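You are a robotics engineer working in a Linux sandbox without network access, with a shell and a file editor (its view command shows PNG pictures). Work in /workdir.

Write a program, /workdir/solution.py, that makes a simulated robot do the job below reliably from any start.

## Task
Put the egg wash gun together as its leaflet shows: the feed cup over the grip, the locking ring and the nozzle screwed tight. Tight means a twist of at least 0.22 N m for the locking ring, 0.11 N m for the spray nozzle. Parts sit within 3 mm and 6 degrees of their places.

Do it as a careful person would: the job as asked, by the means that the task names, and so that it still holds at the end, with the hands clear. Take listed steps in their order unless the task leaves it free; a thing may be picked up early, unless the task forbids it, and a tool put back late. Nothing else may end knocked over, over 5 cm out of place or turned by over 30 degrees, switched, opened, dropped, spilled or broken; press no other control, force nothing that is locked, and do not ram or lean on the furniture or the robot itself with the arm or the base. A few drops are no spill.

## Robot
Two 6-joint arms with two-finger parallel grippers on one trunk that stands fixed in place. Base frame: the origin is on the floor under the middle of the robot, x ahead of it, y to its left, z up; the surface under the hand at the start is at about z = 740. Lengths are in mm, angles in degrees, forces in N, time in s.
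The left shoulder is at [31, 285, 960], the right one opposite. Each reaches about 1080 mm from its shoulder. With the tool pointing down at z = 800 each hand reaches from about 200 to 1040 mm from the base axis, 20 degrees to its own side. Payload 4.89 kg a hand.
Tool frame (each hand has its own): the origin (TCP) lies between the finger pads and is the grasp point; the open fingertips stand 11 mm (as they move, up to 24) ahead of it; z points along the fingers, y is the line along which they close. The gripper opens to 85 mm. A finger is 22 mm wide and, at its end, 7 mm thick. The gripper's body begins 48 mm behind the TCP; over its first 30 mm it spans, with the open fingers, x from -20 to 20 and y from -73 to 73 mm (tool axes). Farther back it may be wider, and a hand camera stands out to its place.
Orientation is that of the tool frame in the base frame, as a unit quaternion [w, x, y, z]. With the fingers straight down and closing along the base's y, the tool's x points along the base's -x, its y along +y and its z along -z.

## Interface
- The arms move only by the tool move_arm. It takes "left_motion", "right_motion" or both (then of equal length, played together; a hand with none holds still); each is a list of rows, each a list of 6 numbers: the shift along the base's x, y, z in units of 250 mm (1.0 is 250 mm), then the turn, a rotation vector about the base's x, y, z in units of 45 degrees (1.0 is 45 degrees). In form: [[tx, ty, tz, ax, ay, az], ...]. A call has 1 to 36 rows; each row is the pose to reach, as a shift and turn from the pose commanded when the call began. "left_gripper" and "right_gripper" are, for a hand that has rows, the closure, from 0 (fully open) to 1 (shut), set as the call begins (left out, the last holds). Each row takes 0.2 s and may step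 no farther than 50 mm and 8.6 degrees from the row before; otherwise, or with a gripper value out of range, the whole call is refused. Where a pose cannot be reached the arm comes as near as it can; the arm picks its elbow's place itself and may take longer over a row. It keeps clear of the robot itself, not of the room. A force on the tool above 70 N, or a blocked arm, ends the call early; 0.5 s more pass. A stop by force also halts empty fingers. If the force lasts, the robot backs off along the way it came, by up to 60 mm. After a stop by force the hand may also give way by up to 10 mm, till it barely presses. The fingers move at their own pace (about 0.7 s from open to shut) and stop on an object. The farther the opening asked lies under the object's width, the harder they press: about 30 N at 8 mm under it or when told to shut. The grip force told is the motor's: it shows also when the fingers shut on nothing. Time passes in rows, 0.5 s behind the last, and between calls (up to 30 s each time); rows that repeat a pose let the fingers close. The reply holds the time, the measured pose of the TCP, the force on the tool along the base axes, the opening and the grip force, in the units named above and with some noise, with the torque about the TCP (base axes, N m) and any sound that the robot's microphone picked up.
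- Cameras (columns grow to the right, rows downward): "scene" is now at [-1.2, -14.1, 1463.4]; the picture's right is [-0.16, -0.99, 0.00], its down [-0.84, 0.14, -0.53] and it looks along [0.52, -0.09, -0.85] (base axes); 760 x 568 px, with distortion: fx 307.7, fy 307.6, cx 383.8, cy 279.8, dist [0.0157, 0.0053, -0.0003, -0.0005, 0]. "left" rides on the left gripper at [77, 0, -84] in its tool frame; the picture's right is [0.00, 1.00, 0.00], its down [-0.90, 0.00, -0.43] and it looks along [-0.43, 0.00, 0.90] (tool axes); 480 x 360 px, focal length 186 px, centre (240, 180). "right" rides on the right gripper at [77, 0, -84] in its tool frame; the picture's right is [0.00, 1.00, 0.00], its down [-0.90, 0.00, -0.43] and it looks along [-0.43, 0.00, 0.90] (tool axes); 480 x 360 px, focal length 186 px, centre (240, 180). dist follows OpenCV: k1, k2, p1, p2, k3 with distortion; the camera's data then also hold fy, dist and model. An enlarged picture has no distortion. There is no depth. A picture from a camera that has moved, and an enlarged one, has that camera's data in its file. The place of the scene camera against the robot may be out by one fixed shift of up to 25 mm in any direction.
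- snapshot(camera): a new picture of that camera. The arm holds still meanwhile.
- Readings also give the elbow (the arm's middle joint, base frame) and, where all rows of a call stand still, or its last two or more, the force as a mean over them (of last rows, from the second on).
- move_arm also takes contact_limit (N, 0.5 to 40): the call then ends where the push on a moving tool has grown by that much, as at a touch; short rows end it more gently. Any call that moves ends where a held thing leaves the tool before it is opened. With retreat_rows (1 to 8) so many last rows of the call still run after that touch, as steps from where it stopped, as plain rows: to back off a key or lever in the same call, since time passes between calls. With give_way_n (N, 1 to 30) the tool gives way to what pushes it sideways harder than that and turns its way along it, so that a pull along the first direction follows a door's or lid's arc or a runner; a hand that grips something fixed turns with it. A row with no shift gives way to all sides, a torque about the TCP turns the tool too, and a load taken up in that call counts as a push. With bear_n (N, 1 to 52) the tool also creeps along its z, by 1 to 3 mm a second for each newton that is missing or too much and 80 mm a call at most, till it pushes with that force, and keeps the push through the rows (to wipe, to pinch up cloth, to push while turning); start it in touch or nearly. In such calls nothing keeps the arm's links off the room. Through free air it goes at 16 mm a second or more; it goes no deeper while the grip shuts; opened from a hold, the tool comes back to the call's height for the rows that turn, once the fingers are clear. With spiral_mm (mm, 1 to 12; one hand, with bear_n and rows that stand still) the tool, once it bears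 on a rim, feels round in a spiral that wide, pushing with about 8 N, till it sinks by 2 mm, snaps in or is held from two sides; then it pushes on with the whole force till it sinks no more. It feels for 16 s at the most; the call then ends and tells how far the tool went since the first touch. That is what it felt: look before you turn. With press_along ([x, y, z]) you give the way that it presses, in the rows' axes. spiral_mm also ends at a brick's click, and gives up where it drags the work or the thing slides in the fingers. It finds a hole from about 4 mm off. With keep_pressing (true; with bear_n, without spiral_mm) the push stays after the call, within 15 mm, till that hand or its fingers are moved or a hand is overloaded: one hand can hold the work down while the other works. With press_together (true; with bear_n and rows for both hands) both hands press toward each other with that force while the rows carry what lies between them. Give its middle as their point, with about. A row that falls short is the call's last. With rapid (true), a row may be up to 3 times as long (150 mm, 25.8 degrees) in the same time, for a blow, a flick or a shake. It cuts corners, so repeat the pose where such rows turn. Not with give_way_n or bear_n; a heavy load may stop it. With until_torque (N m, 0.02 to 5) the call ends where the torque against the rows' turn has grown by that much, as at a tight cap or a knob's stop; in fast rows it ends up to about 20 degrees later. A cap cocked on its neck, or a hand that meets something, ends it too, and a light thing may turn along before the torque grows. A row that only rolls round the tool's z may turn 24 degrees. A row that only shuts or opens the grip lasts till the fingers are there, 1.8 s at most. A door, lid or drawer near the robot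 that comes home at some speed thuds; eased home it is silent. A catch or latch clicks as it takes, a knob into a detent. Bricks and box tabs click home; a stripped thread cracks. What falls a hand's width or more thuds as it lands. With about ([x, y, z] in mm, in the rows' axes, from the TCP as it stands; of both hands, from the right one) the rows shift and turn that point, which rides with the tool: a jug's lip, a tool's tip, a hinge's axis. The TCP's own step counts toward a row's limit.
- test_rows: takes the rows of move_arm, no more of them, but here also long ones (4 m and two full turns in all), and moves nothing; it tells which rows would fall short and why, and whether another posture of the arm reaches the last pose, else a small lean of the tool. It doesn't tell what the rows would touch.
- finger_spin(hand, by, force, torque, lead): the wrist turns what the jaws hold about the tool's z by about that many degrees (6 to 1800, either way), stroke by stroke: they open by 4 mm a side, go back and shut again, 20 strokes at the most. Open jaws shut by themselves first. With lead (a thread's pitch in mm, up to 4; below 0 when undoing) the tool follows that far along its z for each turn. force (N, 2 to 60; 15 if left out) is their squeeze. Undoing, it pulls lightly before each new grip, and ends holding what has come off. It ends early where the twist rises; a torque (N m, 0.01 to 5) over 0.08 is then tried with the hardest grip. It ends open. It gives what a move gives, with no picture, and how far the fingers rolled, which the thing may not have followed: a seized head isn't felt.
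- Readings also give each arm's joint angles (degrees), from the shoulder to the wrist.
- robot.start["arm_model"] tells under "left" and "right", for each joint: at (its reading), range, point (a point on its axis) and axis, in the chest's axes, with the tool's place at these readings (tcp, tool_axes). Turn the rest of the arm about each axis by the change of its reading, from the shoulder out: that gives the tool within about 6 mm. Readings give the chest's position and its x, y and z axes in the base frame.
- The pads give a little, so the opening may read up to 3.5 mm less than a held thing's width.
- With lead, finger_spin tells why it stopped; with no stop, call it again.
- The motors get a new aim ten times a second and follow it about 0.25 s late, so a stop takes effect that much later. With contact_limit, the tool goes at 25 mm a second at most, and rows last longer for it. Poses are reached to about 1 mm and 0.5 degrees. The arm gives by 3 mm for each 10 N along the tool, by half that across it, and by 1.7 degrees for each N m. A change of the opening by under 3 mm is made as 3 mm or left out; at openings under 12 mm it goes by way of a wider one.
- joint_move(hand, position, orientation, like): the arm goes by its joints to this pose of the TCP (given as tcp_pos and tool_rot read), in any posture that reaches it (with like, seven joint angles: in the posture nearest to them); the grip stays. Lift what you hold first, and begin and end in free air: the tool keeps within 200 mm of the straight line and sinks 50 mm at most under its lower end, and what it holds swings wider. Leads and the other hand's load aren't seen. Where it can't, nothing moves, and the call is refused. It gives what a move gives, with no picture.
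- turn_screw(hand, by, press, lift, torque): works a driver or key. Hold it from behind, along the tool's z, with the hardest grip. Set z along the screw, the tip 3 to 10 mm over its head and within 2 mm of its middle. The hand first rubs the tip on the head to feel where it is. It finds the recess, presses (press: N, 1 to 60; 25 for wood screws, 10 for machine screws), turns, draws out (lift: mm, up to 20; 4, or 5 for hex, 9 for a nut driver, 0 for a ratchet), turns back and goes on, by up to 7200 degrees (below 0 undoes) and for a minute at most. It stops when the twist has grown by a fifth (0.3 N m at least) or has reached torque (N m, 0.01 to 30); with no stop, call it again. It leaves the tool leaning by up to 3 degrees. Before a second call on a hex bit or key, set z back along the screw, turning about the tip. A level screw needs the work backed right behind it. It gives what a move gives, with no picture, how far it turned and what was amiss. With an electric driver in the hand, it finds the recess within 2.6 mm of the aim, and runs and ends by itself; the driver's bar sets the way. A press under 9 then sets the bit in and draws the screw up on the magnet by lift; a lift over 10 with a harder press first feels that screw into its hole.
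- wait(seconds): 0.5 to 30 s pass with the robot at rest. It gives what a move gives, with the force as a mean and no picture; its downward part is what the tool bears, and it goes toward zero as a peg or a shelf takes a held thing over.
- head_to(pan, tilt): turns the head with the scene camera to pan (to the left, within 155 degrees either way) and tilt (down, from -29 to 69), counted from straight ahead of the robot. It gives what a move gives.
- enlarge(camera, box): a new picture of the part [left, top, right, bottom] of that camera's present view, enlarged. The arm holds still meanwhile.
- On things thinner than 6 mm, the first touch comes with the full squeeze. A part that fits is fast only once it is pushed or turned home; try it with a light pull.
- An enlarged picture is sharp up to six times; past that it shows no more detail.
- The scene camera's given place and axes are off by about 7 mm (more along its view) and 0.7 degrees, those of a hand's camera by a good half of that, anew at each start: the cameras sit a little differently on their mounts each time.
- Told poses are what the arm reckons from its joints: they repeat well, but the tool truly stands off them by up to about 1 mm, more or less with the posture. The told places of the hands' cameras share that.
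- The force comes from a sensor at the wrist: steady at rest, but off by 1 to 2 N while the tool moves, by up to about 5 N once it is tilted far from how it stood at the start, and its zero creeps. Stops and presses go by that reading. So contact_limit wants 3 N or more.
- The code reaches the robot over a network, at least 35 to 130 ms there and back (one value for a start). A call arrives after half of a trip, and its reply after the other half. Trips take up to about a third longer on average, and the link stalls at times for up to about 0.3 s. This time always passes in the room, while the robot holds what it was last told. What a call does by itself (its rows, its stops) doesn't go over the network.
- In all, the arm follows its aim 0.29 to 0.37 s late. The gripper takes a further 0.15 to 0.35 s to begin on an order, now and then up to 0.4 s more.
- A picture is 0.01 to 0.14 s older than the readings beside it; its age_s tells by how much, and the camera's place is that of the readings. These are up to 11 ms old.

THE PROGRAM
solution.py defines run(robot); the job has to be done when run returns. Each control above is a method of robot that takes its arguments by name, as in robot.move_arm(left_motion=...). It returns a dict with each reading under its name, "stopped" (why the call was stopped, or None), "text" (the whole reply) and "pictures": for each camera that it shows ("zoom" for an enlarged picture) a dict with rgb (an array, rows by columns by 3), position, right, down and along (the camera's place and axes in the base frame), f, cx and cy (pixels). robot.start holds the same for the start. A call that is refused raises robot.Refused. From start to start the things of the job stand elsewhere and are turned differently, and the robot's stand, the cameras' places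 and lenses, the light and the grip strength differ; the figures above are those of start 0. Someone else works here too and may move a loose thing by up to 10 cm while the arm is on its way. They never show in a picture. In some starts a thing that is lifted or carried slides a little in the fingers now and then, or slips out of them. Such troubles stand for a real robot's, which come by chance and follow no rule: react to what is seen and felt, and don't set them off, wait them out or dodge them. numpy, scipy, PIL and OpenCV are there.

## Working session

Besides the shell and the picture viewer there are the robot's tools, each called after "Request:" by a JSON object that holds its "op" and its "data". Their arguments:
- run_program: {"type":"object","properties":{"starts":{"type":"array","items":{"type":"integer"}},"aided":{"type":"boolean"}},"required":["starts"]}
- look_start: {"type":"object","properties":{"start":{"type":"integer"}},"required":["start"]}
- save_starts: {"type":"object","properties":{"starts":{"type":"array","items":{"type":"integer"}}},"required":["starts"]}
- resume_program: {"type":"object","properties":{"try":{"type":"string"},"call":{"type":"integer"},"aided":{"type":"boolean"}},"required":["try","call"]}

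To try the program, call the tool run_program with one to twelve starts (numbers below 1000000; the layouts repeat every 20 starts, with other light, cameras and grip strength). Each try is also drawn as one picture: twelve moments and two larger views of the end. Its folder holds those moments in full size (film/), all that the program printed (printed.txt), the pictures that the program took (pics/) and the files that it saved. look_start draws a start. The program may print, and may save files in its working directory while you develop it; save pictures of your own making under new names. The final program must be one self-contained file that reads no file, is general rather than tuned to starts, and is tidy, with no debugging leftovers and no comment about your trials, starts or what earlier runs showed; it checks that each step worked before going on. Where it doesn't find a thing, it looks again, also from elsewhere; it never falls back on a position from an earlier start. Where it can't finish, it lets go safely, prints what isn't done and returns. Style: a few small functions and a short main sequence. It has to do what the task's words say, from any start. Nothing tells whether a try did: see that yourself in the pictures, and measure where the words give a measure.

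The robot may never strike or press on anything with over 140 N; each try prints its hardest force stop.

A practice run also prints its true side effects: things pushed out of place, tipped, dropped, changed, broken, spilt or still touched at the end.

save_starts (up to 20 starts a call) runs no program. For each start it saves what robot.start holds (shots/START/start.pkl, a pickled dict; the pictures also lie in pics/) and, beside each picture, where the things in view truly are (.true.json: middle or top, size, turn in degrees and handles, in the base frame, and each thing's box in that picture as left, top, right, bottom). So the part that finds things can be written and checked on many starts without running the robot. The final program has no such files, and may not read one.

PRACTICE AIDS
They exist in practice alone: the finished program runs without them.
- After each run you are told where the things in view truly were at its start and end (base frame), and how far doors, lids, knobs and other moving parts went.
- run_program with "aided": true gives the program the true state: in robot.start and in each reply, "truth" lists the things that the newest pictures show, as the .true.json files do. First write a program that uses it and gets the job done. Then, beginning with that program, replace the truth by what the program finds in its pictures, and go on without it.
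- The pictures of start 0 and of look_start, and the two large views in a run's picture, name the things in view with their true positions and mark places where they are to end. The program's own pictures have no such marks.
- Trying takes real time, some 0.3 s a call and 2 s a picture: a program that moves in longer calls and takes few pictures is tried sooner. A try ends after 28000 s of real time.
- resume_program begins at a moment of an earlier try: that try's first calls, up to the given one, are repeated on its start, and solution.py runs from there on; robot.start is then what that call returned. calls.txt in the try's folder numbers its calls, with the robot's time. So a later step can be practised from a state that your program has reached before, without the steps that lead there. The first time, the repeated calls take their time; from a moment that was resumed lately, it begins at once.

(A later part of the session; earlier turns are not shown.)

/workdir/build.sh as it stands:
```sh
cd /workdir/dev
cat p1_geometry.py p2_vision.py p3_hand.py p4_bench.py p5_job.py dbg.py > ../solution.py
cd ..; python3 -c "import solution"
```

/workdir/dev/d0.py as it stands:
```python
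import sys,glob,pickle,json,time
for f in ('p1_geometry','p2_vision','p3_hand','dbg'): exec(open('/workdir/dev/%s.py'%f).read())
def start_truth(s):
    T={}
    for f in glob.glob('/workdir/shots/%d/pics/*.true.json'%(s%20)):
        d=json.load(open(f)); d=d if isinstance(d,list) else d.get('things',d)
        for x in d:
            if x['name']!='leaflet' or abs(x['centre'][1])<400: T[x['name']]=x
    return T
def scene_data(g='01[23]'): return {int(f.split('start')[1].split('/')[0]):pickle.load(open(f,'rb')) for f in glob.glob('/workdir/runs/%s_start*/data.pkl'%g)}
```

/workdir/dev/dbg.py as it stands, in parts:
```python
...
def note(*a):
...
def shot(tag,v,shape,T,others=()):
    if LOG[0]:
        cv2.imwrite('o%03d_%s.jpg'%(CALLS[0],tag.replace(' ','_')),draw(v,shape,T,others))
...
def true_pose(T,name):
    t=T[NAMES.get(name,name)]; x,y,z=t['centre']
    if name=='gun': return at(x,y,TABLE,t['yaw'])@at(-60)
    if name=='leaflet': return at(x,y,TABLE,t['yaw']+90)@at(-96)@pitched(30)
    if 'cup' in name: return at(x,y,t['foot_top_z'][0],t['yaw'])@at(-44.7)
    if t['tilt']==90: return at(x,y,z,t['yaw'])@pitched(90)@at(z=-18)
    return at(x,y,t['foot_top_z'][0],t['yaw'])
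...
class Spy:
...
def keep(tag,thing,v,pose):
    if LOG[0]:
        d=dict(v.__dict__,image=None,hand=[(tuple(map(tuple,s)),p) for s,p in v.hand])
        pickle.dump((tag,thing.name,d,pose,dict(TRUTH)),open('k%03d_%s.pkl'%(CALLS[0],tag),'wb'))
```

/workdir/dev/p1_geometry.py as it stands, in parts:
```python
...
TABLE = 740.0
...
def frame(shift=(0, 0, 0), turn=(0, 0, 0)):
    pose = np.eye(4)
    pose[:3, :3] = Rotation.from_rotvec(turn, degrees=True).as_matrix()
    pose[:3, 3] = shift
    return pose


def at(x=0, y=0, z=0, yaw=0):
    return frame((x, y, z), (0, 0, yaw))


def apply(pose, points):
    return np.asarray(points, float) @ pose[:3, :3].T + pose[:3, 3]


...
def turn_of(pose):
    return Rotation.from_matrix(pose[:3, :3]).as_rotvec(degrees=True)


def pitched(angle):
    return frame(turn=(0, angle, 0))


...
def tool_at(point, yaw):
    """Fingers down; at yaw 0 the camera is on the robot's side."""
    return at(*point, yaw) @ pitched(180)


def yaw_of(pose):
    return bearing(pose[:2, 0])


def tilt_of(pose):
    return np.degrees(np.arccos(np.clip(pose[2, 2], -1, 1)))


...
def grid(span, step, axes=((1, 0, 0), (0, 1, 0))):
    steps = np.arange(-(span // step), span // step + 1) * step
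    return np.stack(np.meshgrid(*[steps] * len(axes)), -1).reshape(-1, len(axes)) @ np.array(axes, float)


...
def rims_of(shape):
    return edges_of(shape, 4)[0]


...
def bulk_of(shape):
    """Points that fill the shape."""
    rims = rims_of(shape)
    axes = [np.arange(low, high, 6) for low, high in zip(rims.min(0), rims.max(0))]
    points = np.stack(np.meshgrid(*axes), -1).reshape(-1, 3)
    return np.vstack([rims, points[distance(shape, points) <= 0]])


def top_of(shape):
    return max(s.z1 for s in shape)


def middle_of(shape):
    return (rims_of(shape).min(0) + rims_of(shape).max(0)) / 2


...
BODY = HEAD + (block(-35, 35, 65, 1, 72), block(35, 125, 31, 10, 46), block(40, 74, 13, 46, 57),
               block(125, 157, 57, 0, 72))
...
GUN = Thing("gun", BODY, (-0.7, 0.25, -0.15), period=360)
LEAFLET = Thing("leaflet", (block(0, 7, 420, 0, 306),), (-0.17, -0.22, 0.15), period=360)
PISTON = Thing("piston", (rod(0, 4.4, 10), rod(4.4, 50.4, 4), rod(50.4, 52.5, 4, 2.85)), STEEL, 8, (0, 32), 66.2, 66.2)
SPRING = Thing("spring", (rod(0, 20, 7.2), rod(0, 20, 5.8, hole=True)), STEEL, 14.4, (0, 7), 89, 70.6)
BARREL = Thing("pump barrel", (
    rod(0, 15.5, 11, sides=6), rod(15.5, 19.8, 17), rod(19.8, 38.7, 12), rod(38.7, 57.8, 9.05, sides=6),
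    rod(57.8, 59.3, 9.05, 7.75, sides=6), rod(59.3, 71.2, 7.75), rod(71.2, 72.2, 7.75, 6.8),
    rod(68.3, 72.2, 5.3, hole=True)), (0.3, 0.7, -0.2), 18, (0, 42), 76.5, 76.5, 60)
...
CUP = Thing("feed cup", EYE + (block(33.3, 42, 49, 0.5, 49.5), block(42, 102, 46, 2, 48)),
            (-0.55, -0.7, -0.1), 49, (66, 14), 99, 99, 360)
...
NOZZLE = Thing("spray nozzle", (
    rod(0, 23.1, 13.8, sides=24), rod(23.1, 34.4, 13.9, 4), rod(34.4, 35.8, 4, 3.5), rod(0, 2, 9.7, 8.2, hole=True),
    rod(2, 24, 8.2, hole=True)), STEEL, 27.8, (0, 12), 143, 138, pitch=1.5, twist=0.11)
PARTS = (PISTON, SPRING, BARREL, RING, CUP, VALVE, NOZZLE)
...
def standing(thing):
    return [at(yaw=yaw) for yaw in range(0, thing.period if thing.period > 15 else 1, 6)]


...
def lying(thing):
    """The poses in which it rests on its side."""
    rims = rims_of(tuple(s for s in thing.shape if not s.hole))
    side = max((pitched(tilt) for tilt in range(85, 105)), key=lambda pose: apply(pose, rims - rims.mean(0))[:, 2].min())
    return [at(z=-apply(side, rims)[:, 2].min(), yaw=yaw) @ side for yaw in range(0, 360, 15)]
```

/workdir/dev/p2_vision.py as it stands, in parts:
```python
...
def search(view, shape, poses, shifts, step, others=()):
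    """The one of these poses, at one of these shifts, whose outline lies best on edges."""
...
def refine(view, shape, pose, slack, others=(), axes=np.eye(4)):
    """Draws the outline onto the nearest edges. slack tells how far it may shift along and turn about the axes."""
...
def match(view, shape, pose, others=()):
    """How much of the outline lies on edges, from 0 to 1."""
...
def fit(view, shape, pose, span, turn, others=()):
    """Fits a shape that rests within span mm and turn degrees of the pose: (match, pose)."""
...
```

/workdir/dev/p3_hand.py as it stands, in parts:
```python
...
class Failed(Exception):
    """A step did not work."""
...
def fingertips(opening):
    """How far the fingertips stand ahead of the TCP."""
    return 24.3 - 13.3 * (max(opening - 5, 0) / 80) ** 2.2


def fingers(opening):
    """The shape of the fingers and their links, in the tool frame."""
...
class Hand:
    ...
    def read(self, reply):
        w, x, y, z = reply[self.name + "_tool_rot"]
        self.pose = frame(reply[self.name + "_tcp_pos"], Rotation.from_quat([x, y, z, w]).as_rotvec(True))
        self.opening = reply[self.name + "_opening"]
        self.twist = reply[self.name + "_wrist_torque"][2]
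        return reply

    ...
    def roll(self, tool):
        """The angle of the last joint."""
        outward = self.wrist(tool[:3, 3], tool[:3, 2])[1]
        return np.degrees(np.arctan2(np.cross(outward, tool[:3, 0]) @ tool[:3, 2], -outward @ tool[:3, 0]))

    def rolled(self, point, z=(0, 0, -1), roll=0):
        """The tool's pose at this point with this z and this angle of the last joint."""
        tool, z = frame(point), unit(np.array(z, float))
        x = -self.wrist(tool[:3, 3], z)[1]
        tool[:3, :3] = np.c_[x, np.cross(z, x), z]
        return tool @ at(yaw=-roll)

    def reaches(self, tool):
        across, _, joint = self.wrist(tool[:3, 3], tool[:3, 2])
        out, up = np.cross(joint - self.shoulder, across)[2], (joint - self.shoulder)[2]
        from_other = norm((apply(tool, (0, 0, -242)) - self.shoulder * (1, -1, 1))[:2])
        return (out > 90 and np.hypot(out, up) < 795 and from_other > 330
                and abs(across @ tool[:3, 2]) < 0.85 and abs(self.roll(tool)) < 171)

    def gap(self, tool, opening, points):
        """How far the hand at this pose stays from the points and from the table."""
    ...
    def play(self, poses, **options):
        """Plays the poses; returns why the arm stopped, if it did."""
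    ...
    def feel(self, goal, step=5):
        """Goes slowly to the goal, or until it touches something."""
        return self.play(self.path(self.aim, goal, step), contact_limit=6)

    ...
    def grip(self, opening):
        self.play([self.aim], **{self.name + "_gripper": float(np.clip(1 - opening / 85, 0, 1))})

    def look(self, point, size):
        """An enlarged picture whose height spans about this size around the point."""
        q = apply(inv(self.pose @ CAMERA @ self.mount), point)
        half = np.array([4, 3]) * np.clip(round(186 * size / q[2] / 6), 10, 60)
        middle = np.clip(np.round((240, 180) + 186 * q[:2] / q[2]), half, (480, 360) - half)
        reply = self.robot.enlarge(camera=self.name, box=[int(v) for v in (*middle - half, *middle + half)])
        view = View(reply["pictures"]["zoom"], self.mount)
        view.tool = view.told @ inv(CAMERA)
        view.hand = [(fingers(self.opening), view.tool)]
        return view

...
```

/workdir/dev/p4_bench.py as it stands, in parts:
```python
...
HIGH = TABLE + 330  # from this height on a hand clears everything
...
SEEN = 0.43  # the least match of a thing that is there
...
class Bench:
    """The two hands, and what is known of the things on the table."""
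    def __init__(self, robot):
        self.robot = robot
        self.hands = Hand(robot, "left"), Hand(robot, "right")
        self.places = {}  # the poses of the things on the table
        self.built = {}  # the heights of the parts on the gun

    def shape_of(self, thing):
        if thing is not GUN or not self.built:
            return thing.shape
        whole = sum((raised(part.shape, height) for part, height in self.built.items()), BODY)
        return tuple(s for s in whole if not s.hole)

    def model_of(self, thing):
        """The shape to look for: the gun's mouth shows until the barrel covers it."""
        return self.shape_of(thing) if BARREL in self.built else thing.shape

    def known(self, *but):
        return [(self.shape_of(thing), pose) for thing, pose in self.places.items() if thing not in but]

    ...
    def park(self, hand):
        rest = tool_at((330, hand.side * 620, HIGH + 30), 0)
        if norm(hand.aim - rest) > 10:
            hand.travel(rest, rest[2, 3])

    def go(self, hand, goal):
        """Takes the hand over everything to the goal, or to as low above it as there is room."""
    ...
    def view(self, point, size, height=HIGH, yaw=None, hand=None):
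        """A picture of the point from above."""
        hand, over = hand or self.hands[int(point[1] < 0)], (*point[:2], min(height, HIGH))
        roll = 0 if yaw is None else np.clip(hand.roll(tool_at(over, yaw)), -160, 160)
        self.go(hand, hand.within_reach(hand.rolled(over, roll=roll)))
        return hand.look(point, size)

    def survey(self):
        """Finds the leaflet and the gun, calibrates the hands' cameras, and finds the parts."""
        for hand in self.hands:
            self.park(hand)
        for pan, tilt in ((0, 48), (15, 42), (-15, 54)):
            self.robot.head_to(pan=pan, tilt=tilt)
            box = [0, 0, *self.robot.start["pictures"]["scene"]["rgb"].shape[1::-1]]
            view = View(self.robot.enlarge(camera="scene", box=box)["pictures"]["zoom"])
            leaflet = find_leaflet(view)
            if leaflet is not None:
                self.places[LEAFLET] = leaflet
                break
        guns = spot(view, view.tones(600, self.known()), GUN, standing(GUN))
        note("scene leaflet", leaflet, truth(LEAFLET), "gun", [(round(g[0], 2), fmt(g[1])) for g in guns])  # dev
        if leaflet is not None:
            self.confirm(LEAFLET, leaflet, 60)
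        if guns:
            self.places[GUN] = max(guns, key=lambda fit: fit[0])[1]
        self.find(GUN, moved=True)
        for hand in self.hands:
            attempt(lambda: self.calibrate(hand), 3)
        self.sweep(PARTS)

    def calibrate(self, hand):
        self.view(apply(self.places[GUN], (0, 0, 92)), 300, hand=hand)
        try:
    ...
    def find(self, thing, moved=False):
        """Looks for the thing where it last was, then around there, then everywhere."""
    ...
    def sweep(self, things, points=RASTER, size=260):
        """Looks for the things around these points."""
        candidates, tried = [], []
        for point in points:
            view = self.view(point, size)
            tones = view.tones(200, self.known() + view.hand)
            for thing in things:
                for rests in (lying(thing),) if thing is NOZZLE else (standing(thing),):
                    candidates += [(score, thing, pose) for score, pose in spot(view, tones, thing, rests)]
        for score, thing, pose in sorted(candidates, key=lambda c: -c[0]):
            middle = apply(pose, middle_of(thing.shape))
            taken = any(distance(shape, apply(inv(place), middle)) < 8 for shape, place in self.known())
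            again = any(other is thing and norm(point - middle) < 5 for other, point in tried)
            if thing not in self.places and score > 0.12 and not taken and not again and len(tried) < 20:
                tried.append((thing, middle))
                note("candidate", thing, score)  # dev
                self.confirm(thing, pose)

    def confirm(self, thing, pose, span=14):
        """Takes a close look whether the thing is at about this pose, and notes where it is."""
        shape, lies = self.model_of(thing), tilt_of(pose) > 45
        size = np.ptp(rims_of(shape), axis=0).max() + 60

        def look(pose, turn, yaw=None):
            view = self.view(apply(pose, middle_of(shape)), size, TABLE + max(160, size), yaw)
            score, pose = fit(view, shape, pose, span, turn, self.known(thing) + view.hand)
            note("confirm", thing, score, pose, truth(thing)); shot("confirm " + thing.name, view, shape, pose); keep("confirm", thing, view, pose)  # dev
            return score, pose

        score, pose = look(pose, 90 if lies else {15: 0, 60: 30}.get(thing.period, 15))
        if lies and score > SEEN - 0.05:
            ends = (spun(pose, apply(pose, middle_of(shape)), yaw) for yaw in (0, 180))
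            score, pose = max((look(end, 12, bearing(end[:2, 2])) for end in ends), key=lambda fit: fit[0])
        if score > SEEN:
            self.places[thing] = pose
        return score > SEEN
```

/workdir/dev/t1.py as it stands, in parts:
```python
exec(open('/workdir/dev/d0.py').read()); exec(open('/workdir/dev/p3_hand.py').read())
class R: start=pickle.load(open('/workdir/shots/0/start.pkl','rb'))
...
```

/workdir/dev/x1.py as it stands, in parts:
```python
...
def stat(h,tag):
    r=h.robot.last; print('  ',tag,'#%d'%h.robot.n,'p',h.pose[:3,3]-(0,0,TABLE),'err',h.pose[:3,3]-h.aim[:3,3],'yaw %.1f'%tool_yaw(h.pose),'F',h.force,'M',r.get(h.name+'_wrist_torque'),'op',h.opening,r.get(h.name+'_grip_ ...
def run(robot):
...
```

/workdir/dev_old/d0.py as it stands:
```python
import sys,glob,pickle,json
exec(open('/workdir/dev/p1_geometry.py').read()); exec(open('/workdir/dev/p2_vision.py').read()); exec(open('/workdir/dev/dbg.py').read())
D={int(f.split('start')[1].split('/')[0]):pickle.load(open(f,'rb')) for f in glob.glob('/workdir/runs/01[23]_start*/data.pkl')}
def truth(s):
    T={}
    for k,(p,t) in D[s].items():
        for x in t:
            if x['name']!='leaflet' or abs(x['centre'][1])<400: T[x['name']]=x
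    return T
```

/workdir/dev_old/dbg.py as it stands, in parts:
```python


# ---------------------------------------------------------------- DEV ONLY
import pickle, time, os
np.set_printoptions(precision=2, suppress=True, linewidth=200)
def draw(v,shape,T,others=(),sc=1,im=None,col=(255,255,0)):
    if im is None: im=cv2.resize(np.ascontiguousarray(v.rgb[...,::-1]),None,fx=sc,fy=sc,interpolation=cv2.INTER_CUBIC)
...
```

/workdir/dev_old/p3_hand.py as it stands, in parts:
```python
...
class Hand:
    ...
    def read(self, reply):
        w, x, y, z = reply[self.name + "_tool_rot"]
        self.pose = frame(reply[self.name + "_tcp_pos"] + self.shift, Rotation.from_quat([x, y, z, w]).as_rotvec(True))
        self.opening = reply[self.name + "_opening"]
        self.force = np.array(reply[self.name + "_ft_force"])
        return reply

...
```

```bash
cd /workdir; python3 - <<'E'
s=open('dev/p4_bench.py').read()
s=s.replace('''        self.built = {}  # the heights of the parts on the gun
''','''        self.built = {}  # the heights of the parts on the gun
        self.spots = []  # points that are known to be on the table
''')
s=s.replace('''        self.sweep(PARTS)
''','''        self.sweep(PARTS)
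        middles = [apply(pose, middle_of(shape))[:2] for shape, pose in self.known(LEAFLET)]
        self.spots = [(0.8 * a + 0.2 * b, (a + b) / 2)[i] for a in middles for b in middles for i in (0, 1) if a is not b]
''')
s=s.replace('''        hand, over = hand or self.hands[int(point[1] < 0)], (*point[:2], min(height, HIGH))
''','''        hand = hand or max(self.hands, key=lambda hand: (hand.load is not None, hand.side * point[1]))
        over = (*point[:2], min(height, HIGH))
''')
s=s.replace('''        return hand.look(point, size)
''','''        return hand.look(point, size)

    def free_spot(self, part):
        cloud = self.cloud(part)[:, :2]
        return max(self.spots, key=lambda spot: min(norm(cloud - spot, axis=1).min(), 160) - norm(spot - (480, 0)) / 10)
''')
s=s.replace('''                for rests in (lying(thing),) if thing is NOZZLE else (standing(thing),):
''','''                may_lie = thing is NOZZLE or thing in self.handled - {CUP}
                for rests in [standing(thing)] + [lying(thing)] * may_lie:
''').replace('''        self.spots = []  #''','''        self.handled = set()  # the parts that may have been tipped over
        self.spots = []  #''')
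open('dev/p4_bench.py','w').write(s)
s=open('dev/p3_hand.py').read()
s=s.replace('''        view.hand = [(fingers(self.opening), view.tool)]
''','''        view.hand = [(fingers(self.opening), view.tool)] + ([(self.load.shape, view.tool @ self.held)] if self.load else [])
''')
open('dev/p3_hand.py','w').write(s)
E
cat > dev/p5_job.py <<'E'


# ---------------------------------------------------------------- planning

Grasp = namedtuple("Grasp", "tool width")  # the tool's pose in the part's frame, and the width between the fingers
Move = namedtuple("Move", "merit hand grasp goal")


def grasps(part, pose):
    """The ways to hold a part that stands or lies at this pose so that it can go onto the gun."""
    tip = fingertips(part.width)
    if tilt_of(pose) < 45:
        yaws = {CUP: [0], BARREL: range(30, 360, 60)}.get(part, range(0, 360, 15))
        return [Grasp(tool_at((part.hold[0], 0, part.hold[1] + tip), yaw), part.width) for yaw in yaws]
    return [Grasp(at(z=14) @ pitched(180 - lean) @ at(z=8 - tip, yaw=yaw), part.width)
            for lean in (60, 75, 90) for yaw in (0, 180)]


def end_grasps(part, pose):
    """The ways to hold a lying part by its two ends."""
    length = top_of(part.shape)
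    return [Grasp(at(z=length / 2) @ pitched(90) @ at(z=8 - fingertips(length), yaw=yaw), length)
            for yaw in (90, -90) if tilt_of(pose) > 45]


def merit(hand, tool, opening, cloud, close=None):
    """How good a pose is for the hand, or -inf; the points in close may come very near."""
    if not hand.reaches(tool) or not hand.reaches(at(z=100) @ tool):
        return -np.inf
    room = min(25, hand.gap(tool, opening, cloud), np.inf if close is None else 4 * hand.gap(tool, opening, close))
    return room - abs(hand.roll(tool)) / 30 + hand.side * tool[1, 3] / 100 if room > 3 else -np.inf


def best_move(bench, part, pose, ways, goals):
    """The hand, grasp and goal that leave most room, or None."""
    others, around = bench.cloud(part), bench.cloud(part, GUN)
    gun = apply(bench.places[GUN], bulk_of(bench.shape_of(GUN)))
    moves = []
    for hand in bench.hands:
        picks = [(merit(hand, pose @ way.tool, way.width + 20, others), way) for way in ways]
        for first, way in sorted(picks, key=lambda pick: -pick[0])[:6]:
            moves += [Move(first + merit(hand, goal @ way.tool, way.width + 14, around, gun), hand, way, goal)
                      for goal in goals if first > -np.inf]
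    return max((move for move in moves if move.merit > -np.inf), key=lambda move: move.merit, default=None)


def move_to_gun(bench, part, pose):
    goals = [bench.places[GUN] @ at(z=part.loose, yaw=yaw) for yaw in range(0, 360, part.period)]
    return best_move(bench, part, pose, grasps(part, pose), goals)


def better_places(bench, part, pose):
    """Poses on a free spot of the table from which the part can be taken to the gun."""
    rest = (lying if tilt_of(pose) > 45 else standing)(part)[0]
    middle, spot = apply(rest, middle_of(part.shape)), bench.free_spot(part)
    poses = [at(*spot, TABLE, yaw) @ at(*-middle[:2]) @ rest for yaw in range(0, 360, 30)]
    return [pose for pose in poses if move_to_gun(bench, part, pose)]


# ---------------------------------------------------------------- handling

def pick(bench, part, move):
    hand, (tool, width), pose = move.hand, move.grasp, bench.places[part]
    note("pick", part, move.merit, hand.name, "tilt %.0f roll %.0f" % (180 - tilt_of(pose @ tool), hand.roll(pose @ tool)), "camera z %.1f" % (pose @ tool)[2, 0], "put roll %.0f" % hand.roll(move.goal @ tool))  # dev
    hand.grip(width + 20)
    bench.go(hand, at(z=75) @ pose @ tool)
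    view = hand.look(apply(pose, middle_of(part.shape)), size_of(part.shape) + 25)
    score, pose = fit(view, part.shape, pose, 3, 3 * (part.period > 15 or tilt_of(pose) > 45), bench.known(part) + view.hand)
    note("hover", part, score, pose, truth(part)); shot("hover", view, part.shape, pose); keep("hover", part, view, pose)  # dev
    if score < SEEN:
        raise Failed(f"the {part.name} was no longer there")
    bench.handled.add(part)
    hand.move(at(z=75) @ pose @ tool)
    if hand.feel(pose @ tool):
        raise Failed(f"the fingers met something on their way to the {part.name}")
    hand.grip(width - (4 if part is SPRING else 9))
    note("gripped", hand.opening, LAST[0][hand.name + "_grip_force"], (hand.pose - hand.aim)[:3, 3])  # dev
    if abs(hand.opening - width + 0.5) > 2.5:
        raise Failed(f"the fingers did not close on the {part.name}")
    hand.load, hand.held, hand.width, hand.taken = part, inv(hand.pose) @ pose, hand.opening, bench.places.pop(part)
    hand.held[1, 3] = inv(tool)[1, 3]
    hand.move(at(z=60) @ hand.aim)


def check_load(hand):
    """Makes sure that the part is in the fingers, and measures how it has slid."""
    part, shape = hand.load, hand.load.shape
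    if hand.opening < hand.width - 2.5:
        raise Failed(f"the {part.name} slipped out of the fingers")
    view = hand.look(apply(hand.pose @ hand.held, middle_of(shape)), size_of(shape) + 25)
    hidden = view.hand[:1]
    pose = refine(view, shape, view.tool @ hand.held, (2, 1, 2, 0, 3, 0), hidden, view.tool)
    note("load", part, match(view, shape, view.tool @ hand.held, hidden), match(view, shape, pose, hidden), hand.opening, (inv(view.tool) @ pose - hand.held)[:3, 3], "%.1f" % turn_of(inv(view.tool) @ pose @ inv(hand.held))[1], "exp", view.tool @ hand.held, truth(part)); shot("load", view, shape, pose, hidden); keep("load", part, view, view.tool @ hand.held)  # dev


def release(hand):
    hand.grip(hand.opening + 15)
    hand.load = None
    hand.move(at(z=70) @ hand.aim)


def set_down(bench, hand, pose):
    part = hand.load
    bench.go(hand, at(z=30) @ pose @ inv(hand.held))
    hand.feel(at(z=-1) @ pose @ inv(hand.held), 3)
    bench.places[part] = pose
    release(hand)


def measure_gun(bench, hand, cover=()):
    """Measures where the gun stands now; cover lists (shape, pose) that may hide some of it."""
    gun, shape = bench.places[GUN], bench.model_of(GUN)
    view = hand.look(apply(gun, (10, 0, top_of(shape) - 25)), 120)
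    score, gun = fit(view, shape, gun, 8, 9, [*cover, *view.hand])
    note("gun", score, gun, truth(GUN)); shot("gun", view, shape, gun, [*cover, *view.hand]); keep("gun", GUN, view, gun)  # dev
    if score < SEEN - 0.05:
        raise Failed("the gun was no longer there")
    bench.places[GUN] = gun
    return view


def put_on(bench, part, move):
    hand, yaw = move.hand, yaw_of(inv(bench.places[GUN]) @ move.goal)

    def tool(height):
        return bench.places[GUN] @ at(z=height, yaw=yaw) @ inv(hand.held)

    def excess():
        return (hand.pose @ hand.held)[2, 3] - TABLE - part.loose

    top = top_of(bench.shape_of(GUN))
    above = tool(top + 35)
    bench.go(hand, frame(above[:3, :3] @ (-25, 40, 0) * (1, 1, 0)) @ above)
    check_load(hand)
    measure_gun(bench, hand)
    hand.move(tool(top + 35), tool(top + 4))
    for _ in range(3):
        stopped = hand.feel(tool(part.loose - (0 if part is SPRING else 4)))
        note("down", bool(stopped), excess(), truth(part))  # dev
        if excess() < 2:
            break
        hand.play([hand.aim], bear_n=8, spiral_mm=3, press_along=[0, 0, -1])
        hand.aim = hand.pose
        note("spiral", excess(), LAST[0][hand.name + "_ft_force"], hand.pose @ hand.held, truth(part))  # dev
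        if excess() < 2:
            break
    check_load(hand)
    release(hand)


def height_on_gun(bench, hand, part, height):
    """How high the part sits on the gun."""
    view = measure_gun(bench, hand, [(part.shape, bench.places[GUN] @ at(z=height))])
    gun = bench.places[GUN]
    hidden = view.hand + ([(BODY, gun)] if part in (PISTON, SPRING, BARREL) else [])
    pose = search(view, part.shape, [gun @ at(z=height + 8)], grid(16, 0.5, [(0, 0, 1)]), 0.8, hidden)
    pose = refine(view, part.shape, pose, (0.3, 0.3, 2, 0, 0, 2 * (part.period > 15)), hidden)
    note("sits", part, match(view, part.shape, pose, hidden), pose[2, 3] - TABLE, pose, truth(part)); shot("sits", view, part.shape, pose, hidden)  # dev
    return pose[2, 3] - TABLE


def screw(bench, hand, part):
    point = apply(bench.places[GUN], (0, 0, part.loose + part.hold[1] + fingertips(part.width)))
    hand.grip(part.width + 14)
    bench.go(hand, at(z=70) @ hand.rolled(point))
    hand.feel(hand.rolled(point))
    for _ in range(3):
        reply = hand.read(bench.robot.finger_spin(hand=hand.name, by=1200, force=25, torque=0.7 * part.twist, lead=part.pitch))
        hand.aim = hand.pose
        note("spin", hand.pose, hand.opening, hand.roll(hand.pose))  # dev
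        if reply["stopped"]:
            break
    hand.move(hand.rolled(hand.aim[:3, 3], roll=0))
    rest = hand.twist
    hand.grip(part.width - 9)
    for _ in range(30):
        hand.move(hand.aim @ at(yaw=2))
        note("twist", hand.twist - rest, yaw_of(hand.pose), LAST[0][hand.name + "_ft_force"])  # dev
        if hand.twist - rest > 1.35 * part.twist:
            break
    release(hand)


def mount(bench, part):
    if part not in bench.places:
        bench.find(part)
    pose = bench.places[part]
    if not move_to_gun(bench, part, pose):
        move = best_move(bench, part, pose, grasps(part, pose) + end_grasps(part, pose), better_places(bench, part, pose))
        if not move:
            raise Failed(f"no hand can take the {part.name}")
        pick(bench, part, move)
        set_down(bench, move.hand, move.goal)
        bench.find(part)
    move = move_to_gun(bench, part, bench.places[part])
    pick(bench, part, move)
    put_on(bench, part, move)
    height_on_gun(bench, move.hand, part, part.loose if part.twist else part.seat)
    if part.twist:
        screw(bench, move.hand, part)
        height_on_gun(bench, move.hand, part, part.seat)
    bench.built[part] = part.seat


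def run(robot):
    robot = Spy(robot)  # dev
    bench = Bench(robot)
    try:
        bench.survey()
        for part in PARTS:
            mount(bench, part)
    except Failed as error:
        print("Not done:", error)
    for hand in bench.hands:
        bench.park(hand)
    for t in (GUN,) + PARTS: note("end", t, truth(t))  # dev
E
python3 - <<'E'
s=open('/workdir/dev/p1_geometry.py').read()
s=s.replace('''def middle_of(shape):''','''def size_of(shape):
    return np.ptp(rims_of(shape), axis=0).max()


def middle_of(shape):''')
open('/workdir/dev/p1_geometry.py','w').write(s)
s=open('/workdir/dev/p4_bench.py').read()
s=s.replace("np.ptp(rims_of(shape), axis=0).max()","size_of(shape)").replace("for rests in [standing(thing)] + [lying(thing)] * may_lie:","for rests in (standing(thing), lying(thing)) if may_lie else (standing(thing),):")
open('/workdir/dev/p4_bench.py','w').write(s)
E
cat > dev/t2.py <<'E'
exec(open('/workdir/dev/d0.py').read())
for f in ('p4_bench','p5_job'): exec(open('/workdir/dev/%s.py'%f).read())
class R: start=pickle.load(open('/workdir/shots/0/start.pkl','rb'))
D=scene_data()
for s in range(20):
    T=start_truth(s); T.update({t['name']:t for k in D[s] for t in D[s][k][1] if t['name']=='leaflet' and abs(t['centre'][1])<400})
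    b=Bench(R); b.places={t:true_pose(T,t.name) for t in (GUN,LEAFLET)+PARTS if t is not LEAFLET or 'leaflet' in T}; out=[]; t0=time.time()
    middles = [apply(pose, middle_of(shape))[:2] for shape, pose in b.known(LEAFLET)]
    b.spots = [(0.8 * a + 0.2 * c, (a + c) / 2)[i] for a in middles for c in middles for i in (0, 1) if a is not c]
    for p in PARTS:
        P=b.places[p]; m=move_to_gun(b,p,P); o=p.name.split()[-1][:3]
        if not m:
            m=best_move(b,p,P,grasps(p,P)+end_grasps(p,P),better_places(b,p,P)); o+=' RELOC'
            if m: o+=' %.0f w%.0f %s'%(m.merit,m.grasp.width,m.goal[:2,3].round()); P=m.goal; m=move_to_gun(b,p,P)
        if m:
            o+=' %.0f%s'%(m.merit,m.hand.name[0])
            if p is NOZZLE: G=m.goal@m.grasp.tool; o+=' tilt%.0f cam%.1f r%.0f'%(180-tilt_of(G),G[2,0],m.hand.roll(G))
        out.append(o); del b.places[p]; b.built[p]=p.seat
    print(s,'|'.join(out),'%.0fs'%(time.time()-t0))
E
sh build.sh; python3 dev/t2.py
```

```text
0 pis 51l|spr 46r|bar 46r|rin 51r|cup 47r|val 51l|noz 28l tilt75 cam-1.0 r-3 3s
1 pis 49l|spr 42l|bar 48l|rin 50l|cup 52r|val 50l|noz 49l tilt60 cam-0.9 r2 3s
2 pis 43r|spr 45r|bar 51l|rin 50r|cup 47r|val 50r|noz 47l tilt60 cam0.9 r127 3s
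3 pis 49r|spr 44r|bar 51r|rin 52r|cup 29r|val 49r|noz 53r tilt90 cam1.0 r0 3s
4 pis 41l|spr 30r|bar 50l|rin 52l|cup 49r|val 49l|noz 49l tilt60 cam-0.9 r-54 3s
5 pis 45l|spr 44r|bar 50l|rin 51l|cup 49r|val 40l|noz 51l tilt75 cam-1.0 r1 3s
6 pis 51r|spr 44r|bar 51l|rin 50l|cup 47r|val 49l|noz 50r tilt75 cam1.0 r-18 3s
7 pis 50l|spr 44l|bar 50r|rin 50l|cup 47r|val 49r|noz 48r tilt60 cam-0.9 r39 3s
8 pis 49l|spr 42r|bar 50l|rin 52l|cup 49r|val 51r|noz RELOC 50 w36 [434. 114.] 49r tilt60 cam0.9 r14 6s
9 pis 51l|spr 42l|bar 51l|rin 50r|cup 48r|val 45l|noz RELOC 37 w36 [376. 130.] 49l tilt90 cam1.0 r-0 6s
10 pis 50l|spr 38l|bar 50l|rin 51l|cup 25r|val 50l|noz RELOC 38 w36 [300.  59.] 48l tilt60 cam-0.9 r-15 6s
11 pis 52l|spr 42l|bar 54l|rin 54l|cup 44r|val 50l|noz RELOC 6s
12 pis 49r|spr 44l|bar 49r|rin 50l|cup 49r|val 49r|noz 51l tilt75 cam-1.0 r-13 3s
13 pis 49r|spr 47l|bar 51l|rin 52l|cup 45r|val 49l|noz 49r tilt60 cam-0.9 r40 3s
14 pis 52l|spr 46l|bar 51l|rin 51l|cup 46r|val 50r|noz RELOC 37 w28 [453. 213.] 52l tilt60 cam-0.9 r4 7s
15 pis 46l|spr 32l|bar 51l|rin 50l|cup 44r|val 49l|noz 37l tilt60 cam0.9 r38 3s
16 pis 50l|spr 44r|bar 52l|rin 52l|cup 45r|val 48l|noz 45l tilt90 cam1.0 r-0 3s
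17 pis 54l|spr 39l|bar 54l|rin 42l|cup 45l|val 50l|noz 54l tilt75 cam-1.0 r-17 2s
18 pis 51l|spr 45l|bar 50l|rin 50l|cup 46r|val 50l|noz 51l tilt60 cam-0.9 r1 3s
19 pis 46l|spr 36l|bar 50l|rin 52l|cup 43l|val 52l|noz 54l tilt90 cam1.0 r-0 3s
```

```bash
cd /workdir; python3 - <<'E'
s=open('dev/p5_job.py').read()
s=s.replace('''    return [Grasp(at(z=length / 2) @ pitched(90) @ at(z=8 - fingertips(length), yaw=yaw), length)
            for yaw in (90, -90) if tilt_of(pose) > 45]''','''    return [Grasp(at(z=length / 2, yaw=lean) @ pitched(90) @ at(z=8 - fingertips(length), yaw=yaw), length)
            for lean in (0, 20, -20) for yaw in (90, -90) if tilt_of(pose) > 45]''')
s=s.replace('''    bench.go(hand, frame(above[:3, :3] @ (-25, 40, 0) * (1, 1, 0)) @ above)
    check_load(hand)
    measure_gun(bench, hand)
''','''    bench.go(hand, hand.rolled(above[:3, 3], roll=hand.roll(above)) @ at(-25, 40))
    measure_gun(bench, hand)
    bench.go(hand, tool(top + 35))
    check_load(hand)
''')
s=s.replace('''    view = measure_gun(bench, hand, [(part''','''    bench.go(hand, hand.rolled(apply(bench.places[GUN], (0, 0, height + top_of(part.shape) + 70))) @ at(-25))
    view = measure_gun(bench, hand, [(part''')
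open('dev/p5_job.py','w').write(s)
E
sh build.sh; python3 dev/t2.py | grep RELOC
```

```text
8 pis 49l|spr 42r|bar 50l|rin 52l|cup 49r|val 51r|noz RELOC 50 w36 [434. 114.] 49r tilt60 cam0.9 r14 9s
9 pis 51l|spr 42l|bar 51l|rin 50r|cup 48r|val 45l|noz RELOC 43 w36 [376. 130.] 49l tilt90 cam1.0 r-0 6s
10 pis 50l|spr 38l|bar 50l|rin 51l|cup 25r|val 50l|noz RELOC 48 w36 [300.  59.] 48l tilt60 cam-0.9 r-15 6s
11 pis 52l|spr 42l|bar 54l|rin 54l|cup 44r|val 50l|noz RELOC 45 w36 [420. -72.] 50l tilt60 cam0.9 r-6 6s
14 pis 52l|spr 46l|bar 51l|rin 51l|cup 46r|val 50r|noz RELOC 37 w28 [453. 213.] 52l tilt60 cam-0.9 r4 6s
```

Request:
{"op": "run_program", "data": {"starts": [60,61,68,71], "aided": true}}

```text
start 60: the program ran to its end; ended at 337 s after 161 calls; force stops 0; side effects: none; picture: runs/019_start60/film.png
truly, at the start (base frame, mm): spray gun body middle [525.0, -2.0, 786.0], turned -35.0 degrees; gun piston middle [364.0, 196.0, 766.0], turned -56.0 degrees; piston spring middle [545.0, -281.0, 750.0], turned -166.0 degrees; pump barrel middle [380.0, -41.0, 776.0], turned -70.0 degrees; feed cup middle [302.0, -53.0, 765.0], turned 84.0 degrees; swirl valve middle [408.0, 223.0, 748.0], turned 9.0 degrees; locking ring middle [484.0, -165.0, 751.0], turned -179.0 degrees; spray nozzle middle [392.0, 114.0, 754.0], turned -101.0 degrees; cube tin middle [615.0, -610.0, 767.0], turned -90.0 degrees; cube tin middle [715.0, -610.0, 767.0], turned -90.0 degrees; leaflet middle [801.0, -113.0, 873.0], turned -82.0 degrees; cube tin middle [615.0, -702.0, 767.0], turned -90.0 degrees
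truly, at the end (base frame, mm): spray gun body middle [525.0, -2.0, 786.0], turned -35.0 degrees; gun piston middle [476.0, 33.0, 832.0], turned -93.0 degrees; piston spring middle [476.0, 32.0, 821.0], turned -126.0 degrees; pump barrel middle [347.0, 49.0, 754.0], turned 110.0 degrees; feed cup middle [302.0, -53.0, 765.0], turned 84.0 degrees; swirl valve middle [408.0, 223.0, 748.0], turned 9.0 degrees; locking ring middle [484.0, -165.0, 751.0], turned -179.0 degrees; spray nozzle middle [392.0, 114.0, 754.0], turned -101.0 degrees; cube tin middle [615.0, -610.0, 767.0], turned -90.0 degrees; cube tin middle [615.0, -702.0, 767.0], turned -90.0 degrees
Not done: stopped in row 5 (right hand): the held thing left the tool; the commanded pose is now the measured one

start 61: the program ran to its end; ended at 317 s after 160 calls; force stops 0; side effects: none; picture: runs/019_start61/film.png
truly, at the start (base frame, mm): spray gun body middle [521.0, -51.0, 786.0], turned 10.0 degrees; gun piston middle [354.0, 16.0, 766.0], turned -113.0 degrees; piston spring middle [613.0, 77.0, 750.0], turned 24.0 degrees; pump barrel middle [564.0, 165.0, 776.0], turned 26.0 degrees; feed cup middle [429.0, -250.0, 765.0], turned 10.0 degrees; swirl valve middle [378.0, 216.0, 748.0], turned -27.0 degrees; locking ring middle [413.0, 108.0, 751.0], turned -115.0 degrees; spray nozzle middle [533.0, 104.0, 754.0], turned 22.0 degrees; cube tin middle [615.0, -510.0, 767.0], turned -90.0 degrees; cube tin middle [715.0, -510.0, 767.0], turned -90.0 degrees; leaflet middle [788.0, -9.0, 873.0], turned -86.0 degrees; cube tin middle [615.0, -602.0, 767.0], turned -90.0 degrees; cube tin middle [715.0, -602.0, 767.0], turned -90.0 degrees
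truly, at the end (base frame, mm): spray gun body middle [521.0, -51.0, 786.0], turned 10.0 degrees; gun piston middle [462.0, -62.0, 832.0], turned -103.0 degrees; piston spring middle [462.0, -62.0, 821.0], turned 41.0 degrees; pump barrel middle [564.0, 164.0, 776.0], turned 26.0 degrees; feed cup middle [429.0, -250.0, 765.0], turned 10.0 degrees; swirl valve middle [378.0, 216.0, 748.0], turned -27.0 degrees; locking ring middle [413.0, 108.0, 751.0], turned -115.0 degrees; spray nozzle middle [533.0, 104.0, 754.0], turned 22.0 degrees; frozen plain dough roll middle [595.0, -725.0, 764.0], turned -90.0 degrees; cube tin middle [615.0, -602.0, 767.0], turned -90.0 degrees
Not done: stopped in row 4 (left hand): the held thing left the tool; the commanded pose is now the measured one

start 68: the program ran to its end; ended at 565 s after 232 calls; force stops 0; side effects: none; picture: runs/019_start68/film.png
truly, at the start (base frame, mm): spray gun body middle [576.0, -19.0, 786.0], turned 59.0 degrees; gun piston middle [402.0, 96.0, 766.0], turned 16.0 degrees; piston spring middle [448.0, 102.0, 750.0], turned -178.0 degrees; pump barrel middle [455.0, 157.0, 776.0], turned 168.0 degrees; feed cup middle [410.0, -107.0, 765.0], turned -28.0 degrees; swirl valve middle [476.0, -186.0, 748.0], turned -169.0 degrees; locking ring middle [695.0, 248.0, 751.0], turned -74.0 degrees; spray nozzle middle [607.0, 139.0, 754.0], turned -176.0 degrees; leaflet middle [810.0, -81.0, 873.0], turned -102.0 degrees
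truly, at the end (base frame, mm): spray gun body middle [603.0, -55.0, 786.0], turned 15.0 degrees; gun piston middle [545.0, -70.0, 832.0], turned -58.0 degrees; piston spring middle [546.0, -71.0, 821.0], turned 94.0 degrees; pump barrel middle [545.0, -70.0, 853.0], turned 135.0 degrees; feed cup middle [410.0, -107.0, 765.0], turned -28.0 degrees; swirl valve middle [476.0, -186.0, 748.0], turned -169.0 degrees; locking ring middle [545.0, -71.0, 830.0], turned -167.0 degrees; spray nozzle middle [607.0, 139.0, 754.0], turned -176.0 degrees
Not done: the gun was no longer there

start 71: the program ran to its end; ended at 320 s after 153 calls; force stops 0; side effects: gun barrel on the floor; picture: runs/019_start71/film.png
truly, at the start (base frame, mm): spray gun body middle [488.0, 150.0, 786.0], turned 178.0 degrees; gun piston middle [385.0, 231.0, 766.0], turned 142.0 degrees; piston spring middle [438.0, 9.0, 750.0], turned -141.0 degrees; pump barrel middle [474.0, 318.0, 776.0], turned 80.0 degrees; feed cup middle [375.0, -190.0, 765.0], turned 82.0 degrees; swirl valve middle [492.0, 17.0, 748.0], turned 113.0 degrees; locking ring middle [536.0, 292.0, 751.0], turned -93.0 degrees; spray nozzle middle [448.0, 79.0, 754.0], turned -175.0 degrees; leaflet middle [792.0, 8.0, 873.0], turned -84.0 degrees
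truly, at the end (base frame, mm): spray gun body middle [488.0, 150.0, 786.0], turned 178.0 degrees; gun piston middle [548.0, 149.0, 832.0], turned -154.0 degrees; piston spring middle [548.0, 148.0, 821.0], turned 155.0 degrees; pump barrel middle [468.0, 39.0, 14.0], turned -63.0 degrees; feed cup middle [375.0, -190.0, 765.0], turned 82.0 degrees; swirl valve middle [492.0, 17.0, 748.0], turned 113.0 degrees; locking ring middle [536.0, 292.0, 751.0], turned -93.0 degrees; spray nozzle middle [448.0, 79.0, 754.0], turned -175.0 degrees; frozen plain dough roll middle [595.0, -725.0, 764.0], turned -90.0 degrees; cube tin middle [615.0, -602.0, 767.0], turned -90.0 degrees
Not done: stopped in row 5 (left hand): the held thing left the tool; the commanded pose is now the measured one
```

```bash
cd /workdir; cat > lg.sh <<'E'
# usage: lg.sh rundir [first call] [width]
awk -v f=${2:-0} '{n=substr($1,2)+0; if(n>=f) print}' runs/$1/log.txt | grep -v " cal \|force on the tool changed\| end " | sed -E 's/ +/ /g; s/\[ /[/g; s/ \]/]/g; s/\[-?0\. -?0\. /[/g; s/\. / /g; s/\.\]/]/g; s/ \["stopped.*//; s/([0-9]\.[0-9])[0-9]( |\])/\1\2/g; s/([0-9]\.[0-9])[0-9]( |\])/\1\2/g' | sed -E 's/ 740\]/]/g' | cut -c1-${3:-170}
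E
sed -i 's/s\/(\[0-9\]\\.\[0-9\])\[0-9\]( |\\\])\/\\1\\2\/g; s\/(\[0-9\]\\.\[0-9\])\[0-9\]( |\\\])\/\\1\\2\/g/s\/([1-9][0-9]*\\.[0-9])[0-9]\/\\1\/g/' lg.sh; sh lg.sh 019_start60; for s in 61 71; do sh lg.sh 019_start$s | tail -6; done; sh lg.sh 019_start68 165
```

```text
#4 leaflet 0.64
#4 scene leaflet [748.7 -124.8] [-2.3 29.9 8.8] T:[705.9 -126.3] [-2.0 29.9 7.8] t0 gun [(0.65, '[500.1 36.7] [-36]')]
#7 confirm leaflet 0.62 [706.5 -124.9] [-2.1 29.9 8.1] T:[705.9 -126.3] [-2.0 29.9 7.8] t0
#11 candidate gun 0.43
#15 confirm gun 0.56 [476.3 33.9] [-35.2] T:[475.8 32.4] [-35] t0
#26 off [0.99 0.17] 10
#28 off [1.3 0.41] 10
#35 mount [-4.3 1.2 -0.48 0.47 0.86 -0.58 477.0 33.0] 0.57
#54 mount [-3.7 0.11 -5.9 -0.29 0.3 -0.08 476.8 33.2] 0.23
#59 off [1.0 0.49] 8
#73 off [1.1 0.16] 19
#76 off [1.1 0.18] 8
#78 off [1.0 0.09] 10
#82 off [0.93 0.34] 9
#89 candidate locking ring 0.84
#91 confirm locking ring 0.79 [484.1 -164.9] [0] T:[484 -165] [-179] t0
#91 candidate pump barrel 0.73
#93 confirm pump barrel 0.59 [381.3 -39.9] [51.0] T:[380 -41] [-70] t0
#93 candidate spring 0.64
#94 off [1.1 0.34] 11
#95 confirm spring 0.80 [546.2 -280.8] [0] T:[545 -281] [-166] t0
#95 candidate piston 0.61
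#98 confirm piston 0.79 [365.2 196.4] [0] T:[364 196] [-56] t0
#98 candidate feed cup 0.60
#100 off [1.0 0.43] 22
#101 off [0.98 0.27] 4
#102 confirm feed cup 0.64 [297.8 -96.4] [83.8] T:[297.3 -97.4] [84] t0
#102 candidate spray nozzle 0.52
#105 off [1 0.24] 22
#107 confirm spray nozzle 0.54 [396.0 131.8 753.9] [77.2 63.7 -77.2] T:[395.4 131.6 754] [77.3 63.7 -77.3] t90
#109 confirm spray nozzle 0.58 [396.5 131.7 753.9] [76.9 64.0 -76.9] T:[395.4 131.6 754] [77.3 63.7 -77.3] t90
#112 confirm spray nozzle 0.39 [394.3 107.5 753.9] [-61.0 74.1 61.0] T:[395.4 131.6 754] [77.3 63.7 -77.3] t90
#112 candidate swirl valve 0.32
#114 confirm swirl valve 0.83 [409.0 223.6] [0] T:[408 223] [9] t0
#114 pick piston 51.5 left tilt 0 roll 15 camera z -0.0 put roll -6
#117 hover piston 0.79 [365.1 196.3] [0] T:[364 196] [-56] t0
#120 gripped 8.1 28.4 [0.45 -0.29 -0.69]
#123 gun 0.55 [477.3 32.9] [-36.6] T:[475.8 32.4] [-35] t0
#124 off [0.97 0.11] 5
#125 load piston 0.54 0.60 8.1 [1.0 0.22 -0.47] 0.4 exp [477.6 32.4 867.6] [-0.04 -0.1 -36.8] T:[477 32 866] [-93] t0
#127 down True -0.00 T:[476 33 806] [-93] t0
#128 load piston 0.37 0.40 8.1 [-0.44 0.17 0.74] -0.9 exp [477.6 32.2 807.5] [-0.02 -0.1 -36.8] T:[476 33 806] [-93] t0
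#132 gun 0.60 [476.8 33.1] [-34.4] T:[475.8 32.4] [-35] t0
#132 sits piston 0.71 67.3 [476.8 33.1 807.3] [-34.4] T:[476 33 806] [-93] t0
#132 pick spring 46.3 right tilt 0 roll -1 camera z -0.0 put roll 6
#136 off [1.1 0.16] 22
#137 hover spring 0.80 [545.8 -280.8] [0] T:[545 -281] [-166] t0
#140 gripped 14.9 15.6 [0.35 -0.37 0.02]
#143 gun 0.54 [476.6 33.2] [-34.2] T:[475.8 32.4] [-35] t0
#145 load spring 0.62 0.61 14.9 [0.22 -0.21 -0.5] -0.5 exp [477.7 33.5 893.6] [-0.18 0.3 40.8] T:[476 32 893] [-125] t0
#147 down False -0.20 T:[477 33 829] [-125] t0
#148 load spring 0.57 0.56 14.9 [0.14 -0.21 -0.37] -0.4 exp [477.8 33.5 828.7] [-0.18 0.3 40.8] T:[477 33 829] [-125] t0
#152 gun 0.58 [476.8 32.9] [-34.9] T:[475.8 32.4] [-35] t0
#152 sits spring 0.67 68.1 [477.0 32.6 808.1] [-34.9] T:[476 32 811] [-126] t0
#152 pick pump barrel 46.6 right tilt 0 roll -13 camera z -0.0 put roll 20
#155 hover pump barrel 0.62 [380.9 -40.1] [51.0] T:[380 -41] [-70] t0
#158 gripped 18.1 26.6 [0.64 -0.03 -0.06]
#159 move_arm stopped in row 5 (right hand): the held thing left the tool; the commanded pose is now the measured one ['stopped in row 5 (right hand): the held thing left
#161 off [0.9 0.26] 5
#151 gun 0.56 [462.6 -61.4] [10.4] T:[461.9 -61.4] [10] t0
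#151 sits spring 0.71 70.6 [462.7 -61.3 810.6] [10.4] T:[462 -62 811] [41] t0
#151 pick pump barrel 48.3 left tilt 0 roll 9 camera z -0.0 put roll 18
#154 hover pump barrel 0.66 [563.8 165.5] [25.8] T:[564 165] [26] t0
#157 gripped 17.9 34.3 [0.2 -0.45 -0.46]
#158 move_arm stopped in row 4 (left hand): the held thing left the tool; the commanded pose is now the measured one ['stopped in row 4 (left hand): the held thing left t
#145 sits spring 0.63 71.0 [547.7 148.7 811.0] [177.4] T:[548 148 811] [155] t0
#145 pick pump barrel 53.6 left tilt 0 roll -15 camera z -0.0 put roll -17
#148 hover pump barrel 0.65 [474.0 318.1] [20.9] T:[474 318] [80] t0
#151 gripped 17.9 24.6 [-0.27 -0.32 0.24]
#152 move_arm stopped in row 5 (left hand): the held thing left the tool; the commanded pose is now the measured one ['stopped in row 5 (left hand): the held thing left t
#153 move_arm None ['heard: thud, thud']
#166 down True 14.4 T:[546 -71 831] [179] t0
#167 move_arm stopped in row 3 (left hand): it sank and bears again, or is held from two sides; the commanded pose is now the measured one ['the left tool went since the 
#167 spiral -0.30 [0.7, -0.5, 0.8] [545.6 -71.1 816.2] [-0.72 -0.04 -0.47] T:[545 -70 817] [179] t1
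#168 load pump barrel 0.57 0.61 18.0 [0.05 -0.24 0.94] 0.1 exp [545.3 -71.5 816.9] [-0.69 0.11 -0.46] T:[545 -70 817] [179] t0
#172 gun 0.59 [545.4 -71.2] [59.9] T:[545.1 -70.4] [59] t0
#172 sits pump barrel 0.74 75.4 [545.5 -71.2 815.4] [59.4] T:[545 -71 817] [179] t0
#172 pick locking ring 51.5 left tilt 0 roll 3 camera z -0.0 put roll 4
#175 hover locking ring 0.78 [694.8 247.4] [0] T:[695 248] [-74] t0
#178 gripped 49.3 34.5 [0.2 -0.61 0.11]
#181 gun 0.60 [545.4 -71.1] [59.7] T:[545.1 -70.4] [59] t0
#183 load locking ring 0.53 0.62 49.3 [-0.06 -0.26 0.07] -1.5 exp [545.5 -71.4 924.4] [0.02 -0 -30.2] T:[545 -71 923] [-105] t0
#185 down True -0.00 T:[545 -71 826] [-105] t0
#186 load locking ring 0.46 0.57 49.3 [0.52 -0.26 0.95] 0.5 exp [545.5 -71.3 826.4] [0.01 0.03 -30.3] T:[545 -71 826] [-105] t0
#190 gun 0.55 [545.4 -70.9] [59.8] T:[545.1 -70.4] [59] t0
#190 sits locking ring 0.68 85.4 [545.4 -71.1 825.4] [59.8] T:[545 -71 826] [-105] t0
#194 finger_spin None ['fingers rolled: 1050.0', 'strokes: 7']
#194 spin [545.2 -71.2 848.2] [179.8 -6.3 -0.18] 73.3 -149.8
#195 finger_spin the twist at the wrist rose to the torque asked for ['fingers rolled: 28.0', 'strokes: 2', 'stopped: the twist at the wrist rose to the torque asked for'
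#195 spin [545.1 -71.6 848.8] [-33.6 176.6 0] 73.7 55.8
#198 twist 0.05 143.8 [-0.7, -0.1, -0.4]
#199 twist 0.03 141.9 [-0.3, -0.6, -0.1]
#200 twist -0.16 139.7 [-1.4, -2.4, -0.1]
#201 twist -0.10 137.9 [-0.8, -4.2, -0.8]
#202 twist 0.24 135.9 [-0.1, 1.9, 0.8]
#203 twist -0.18 133.9 [-1.1, -2.4, -0.6]
#204 twist -0.01 132.1 [-4.2, -0.2, 2.6]
#205 twist -0.15 129.8 [-1.9, -1.1, 3.7]
#206 twist 0.22 127.6 [0.5, 1.4, -0.7]
#207 twist 0.06 125.9 [-0.3, 0.6, -1.0]
#208 twist 0.10 123.7 [-0.8, -0.3, -1.0]
#209 twist 0.09 121.8 [-1.6, -0.2, -0.4]
#210 twist 0.12 119.7 [1.6, -0.4, -0.6]
#211 twist 0.02 117.8 [3.3, 0.7, -1.0]
#212 twist -0.09 115.8 [-1.7, -1.4, 0.0]
#213 twist 0.12 113.8 [-1.9, -0.2, -1.5]
#214 twist 0.00 111.9 [-0.2, 0.0, -0.1]
#215 twist 0.05 109.7 [2.1, 0.5, -0.8]
#216 twist -0.02 107.8 [-2.6, -0.8, 0.1]
#217 twist 0.05 105.8 [-3.4, 0.2, -0.6]
#218 twist 0.07 103.9 [2.5, 0.7, -1.9]
#219 twist 0.06 101.8 [-0.6, -0.1, -0.3]
#220 twist -0.01 99.8 [-2.9, -0.9, -1.0]
#221 twist 0.22 98.1 [-2.5, 0.4, -0.6]
#222 twist -0.04 95.9 [-1.9, 0.8, -0.1]
#223 twist 0.15 94.1 [1.2, 0.2, -0.5]
#224 twist 0.24 92.1 [-0.5, 1.6, 0.0]
#225 off [0.95 0.26] 4
#225 twist 0.17 89.8 [-3.4, 1.5, -0.1]
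#226 twist 0.43 88.0 [-0.5, 2.9, -0.4]
#228 off [0.95 0.37] 5
#230 gun 0.26 [545.4 -70.5] [60.5] T:[545.0 -70.5] [15] t0
```

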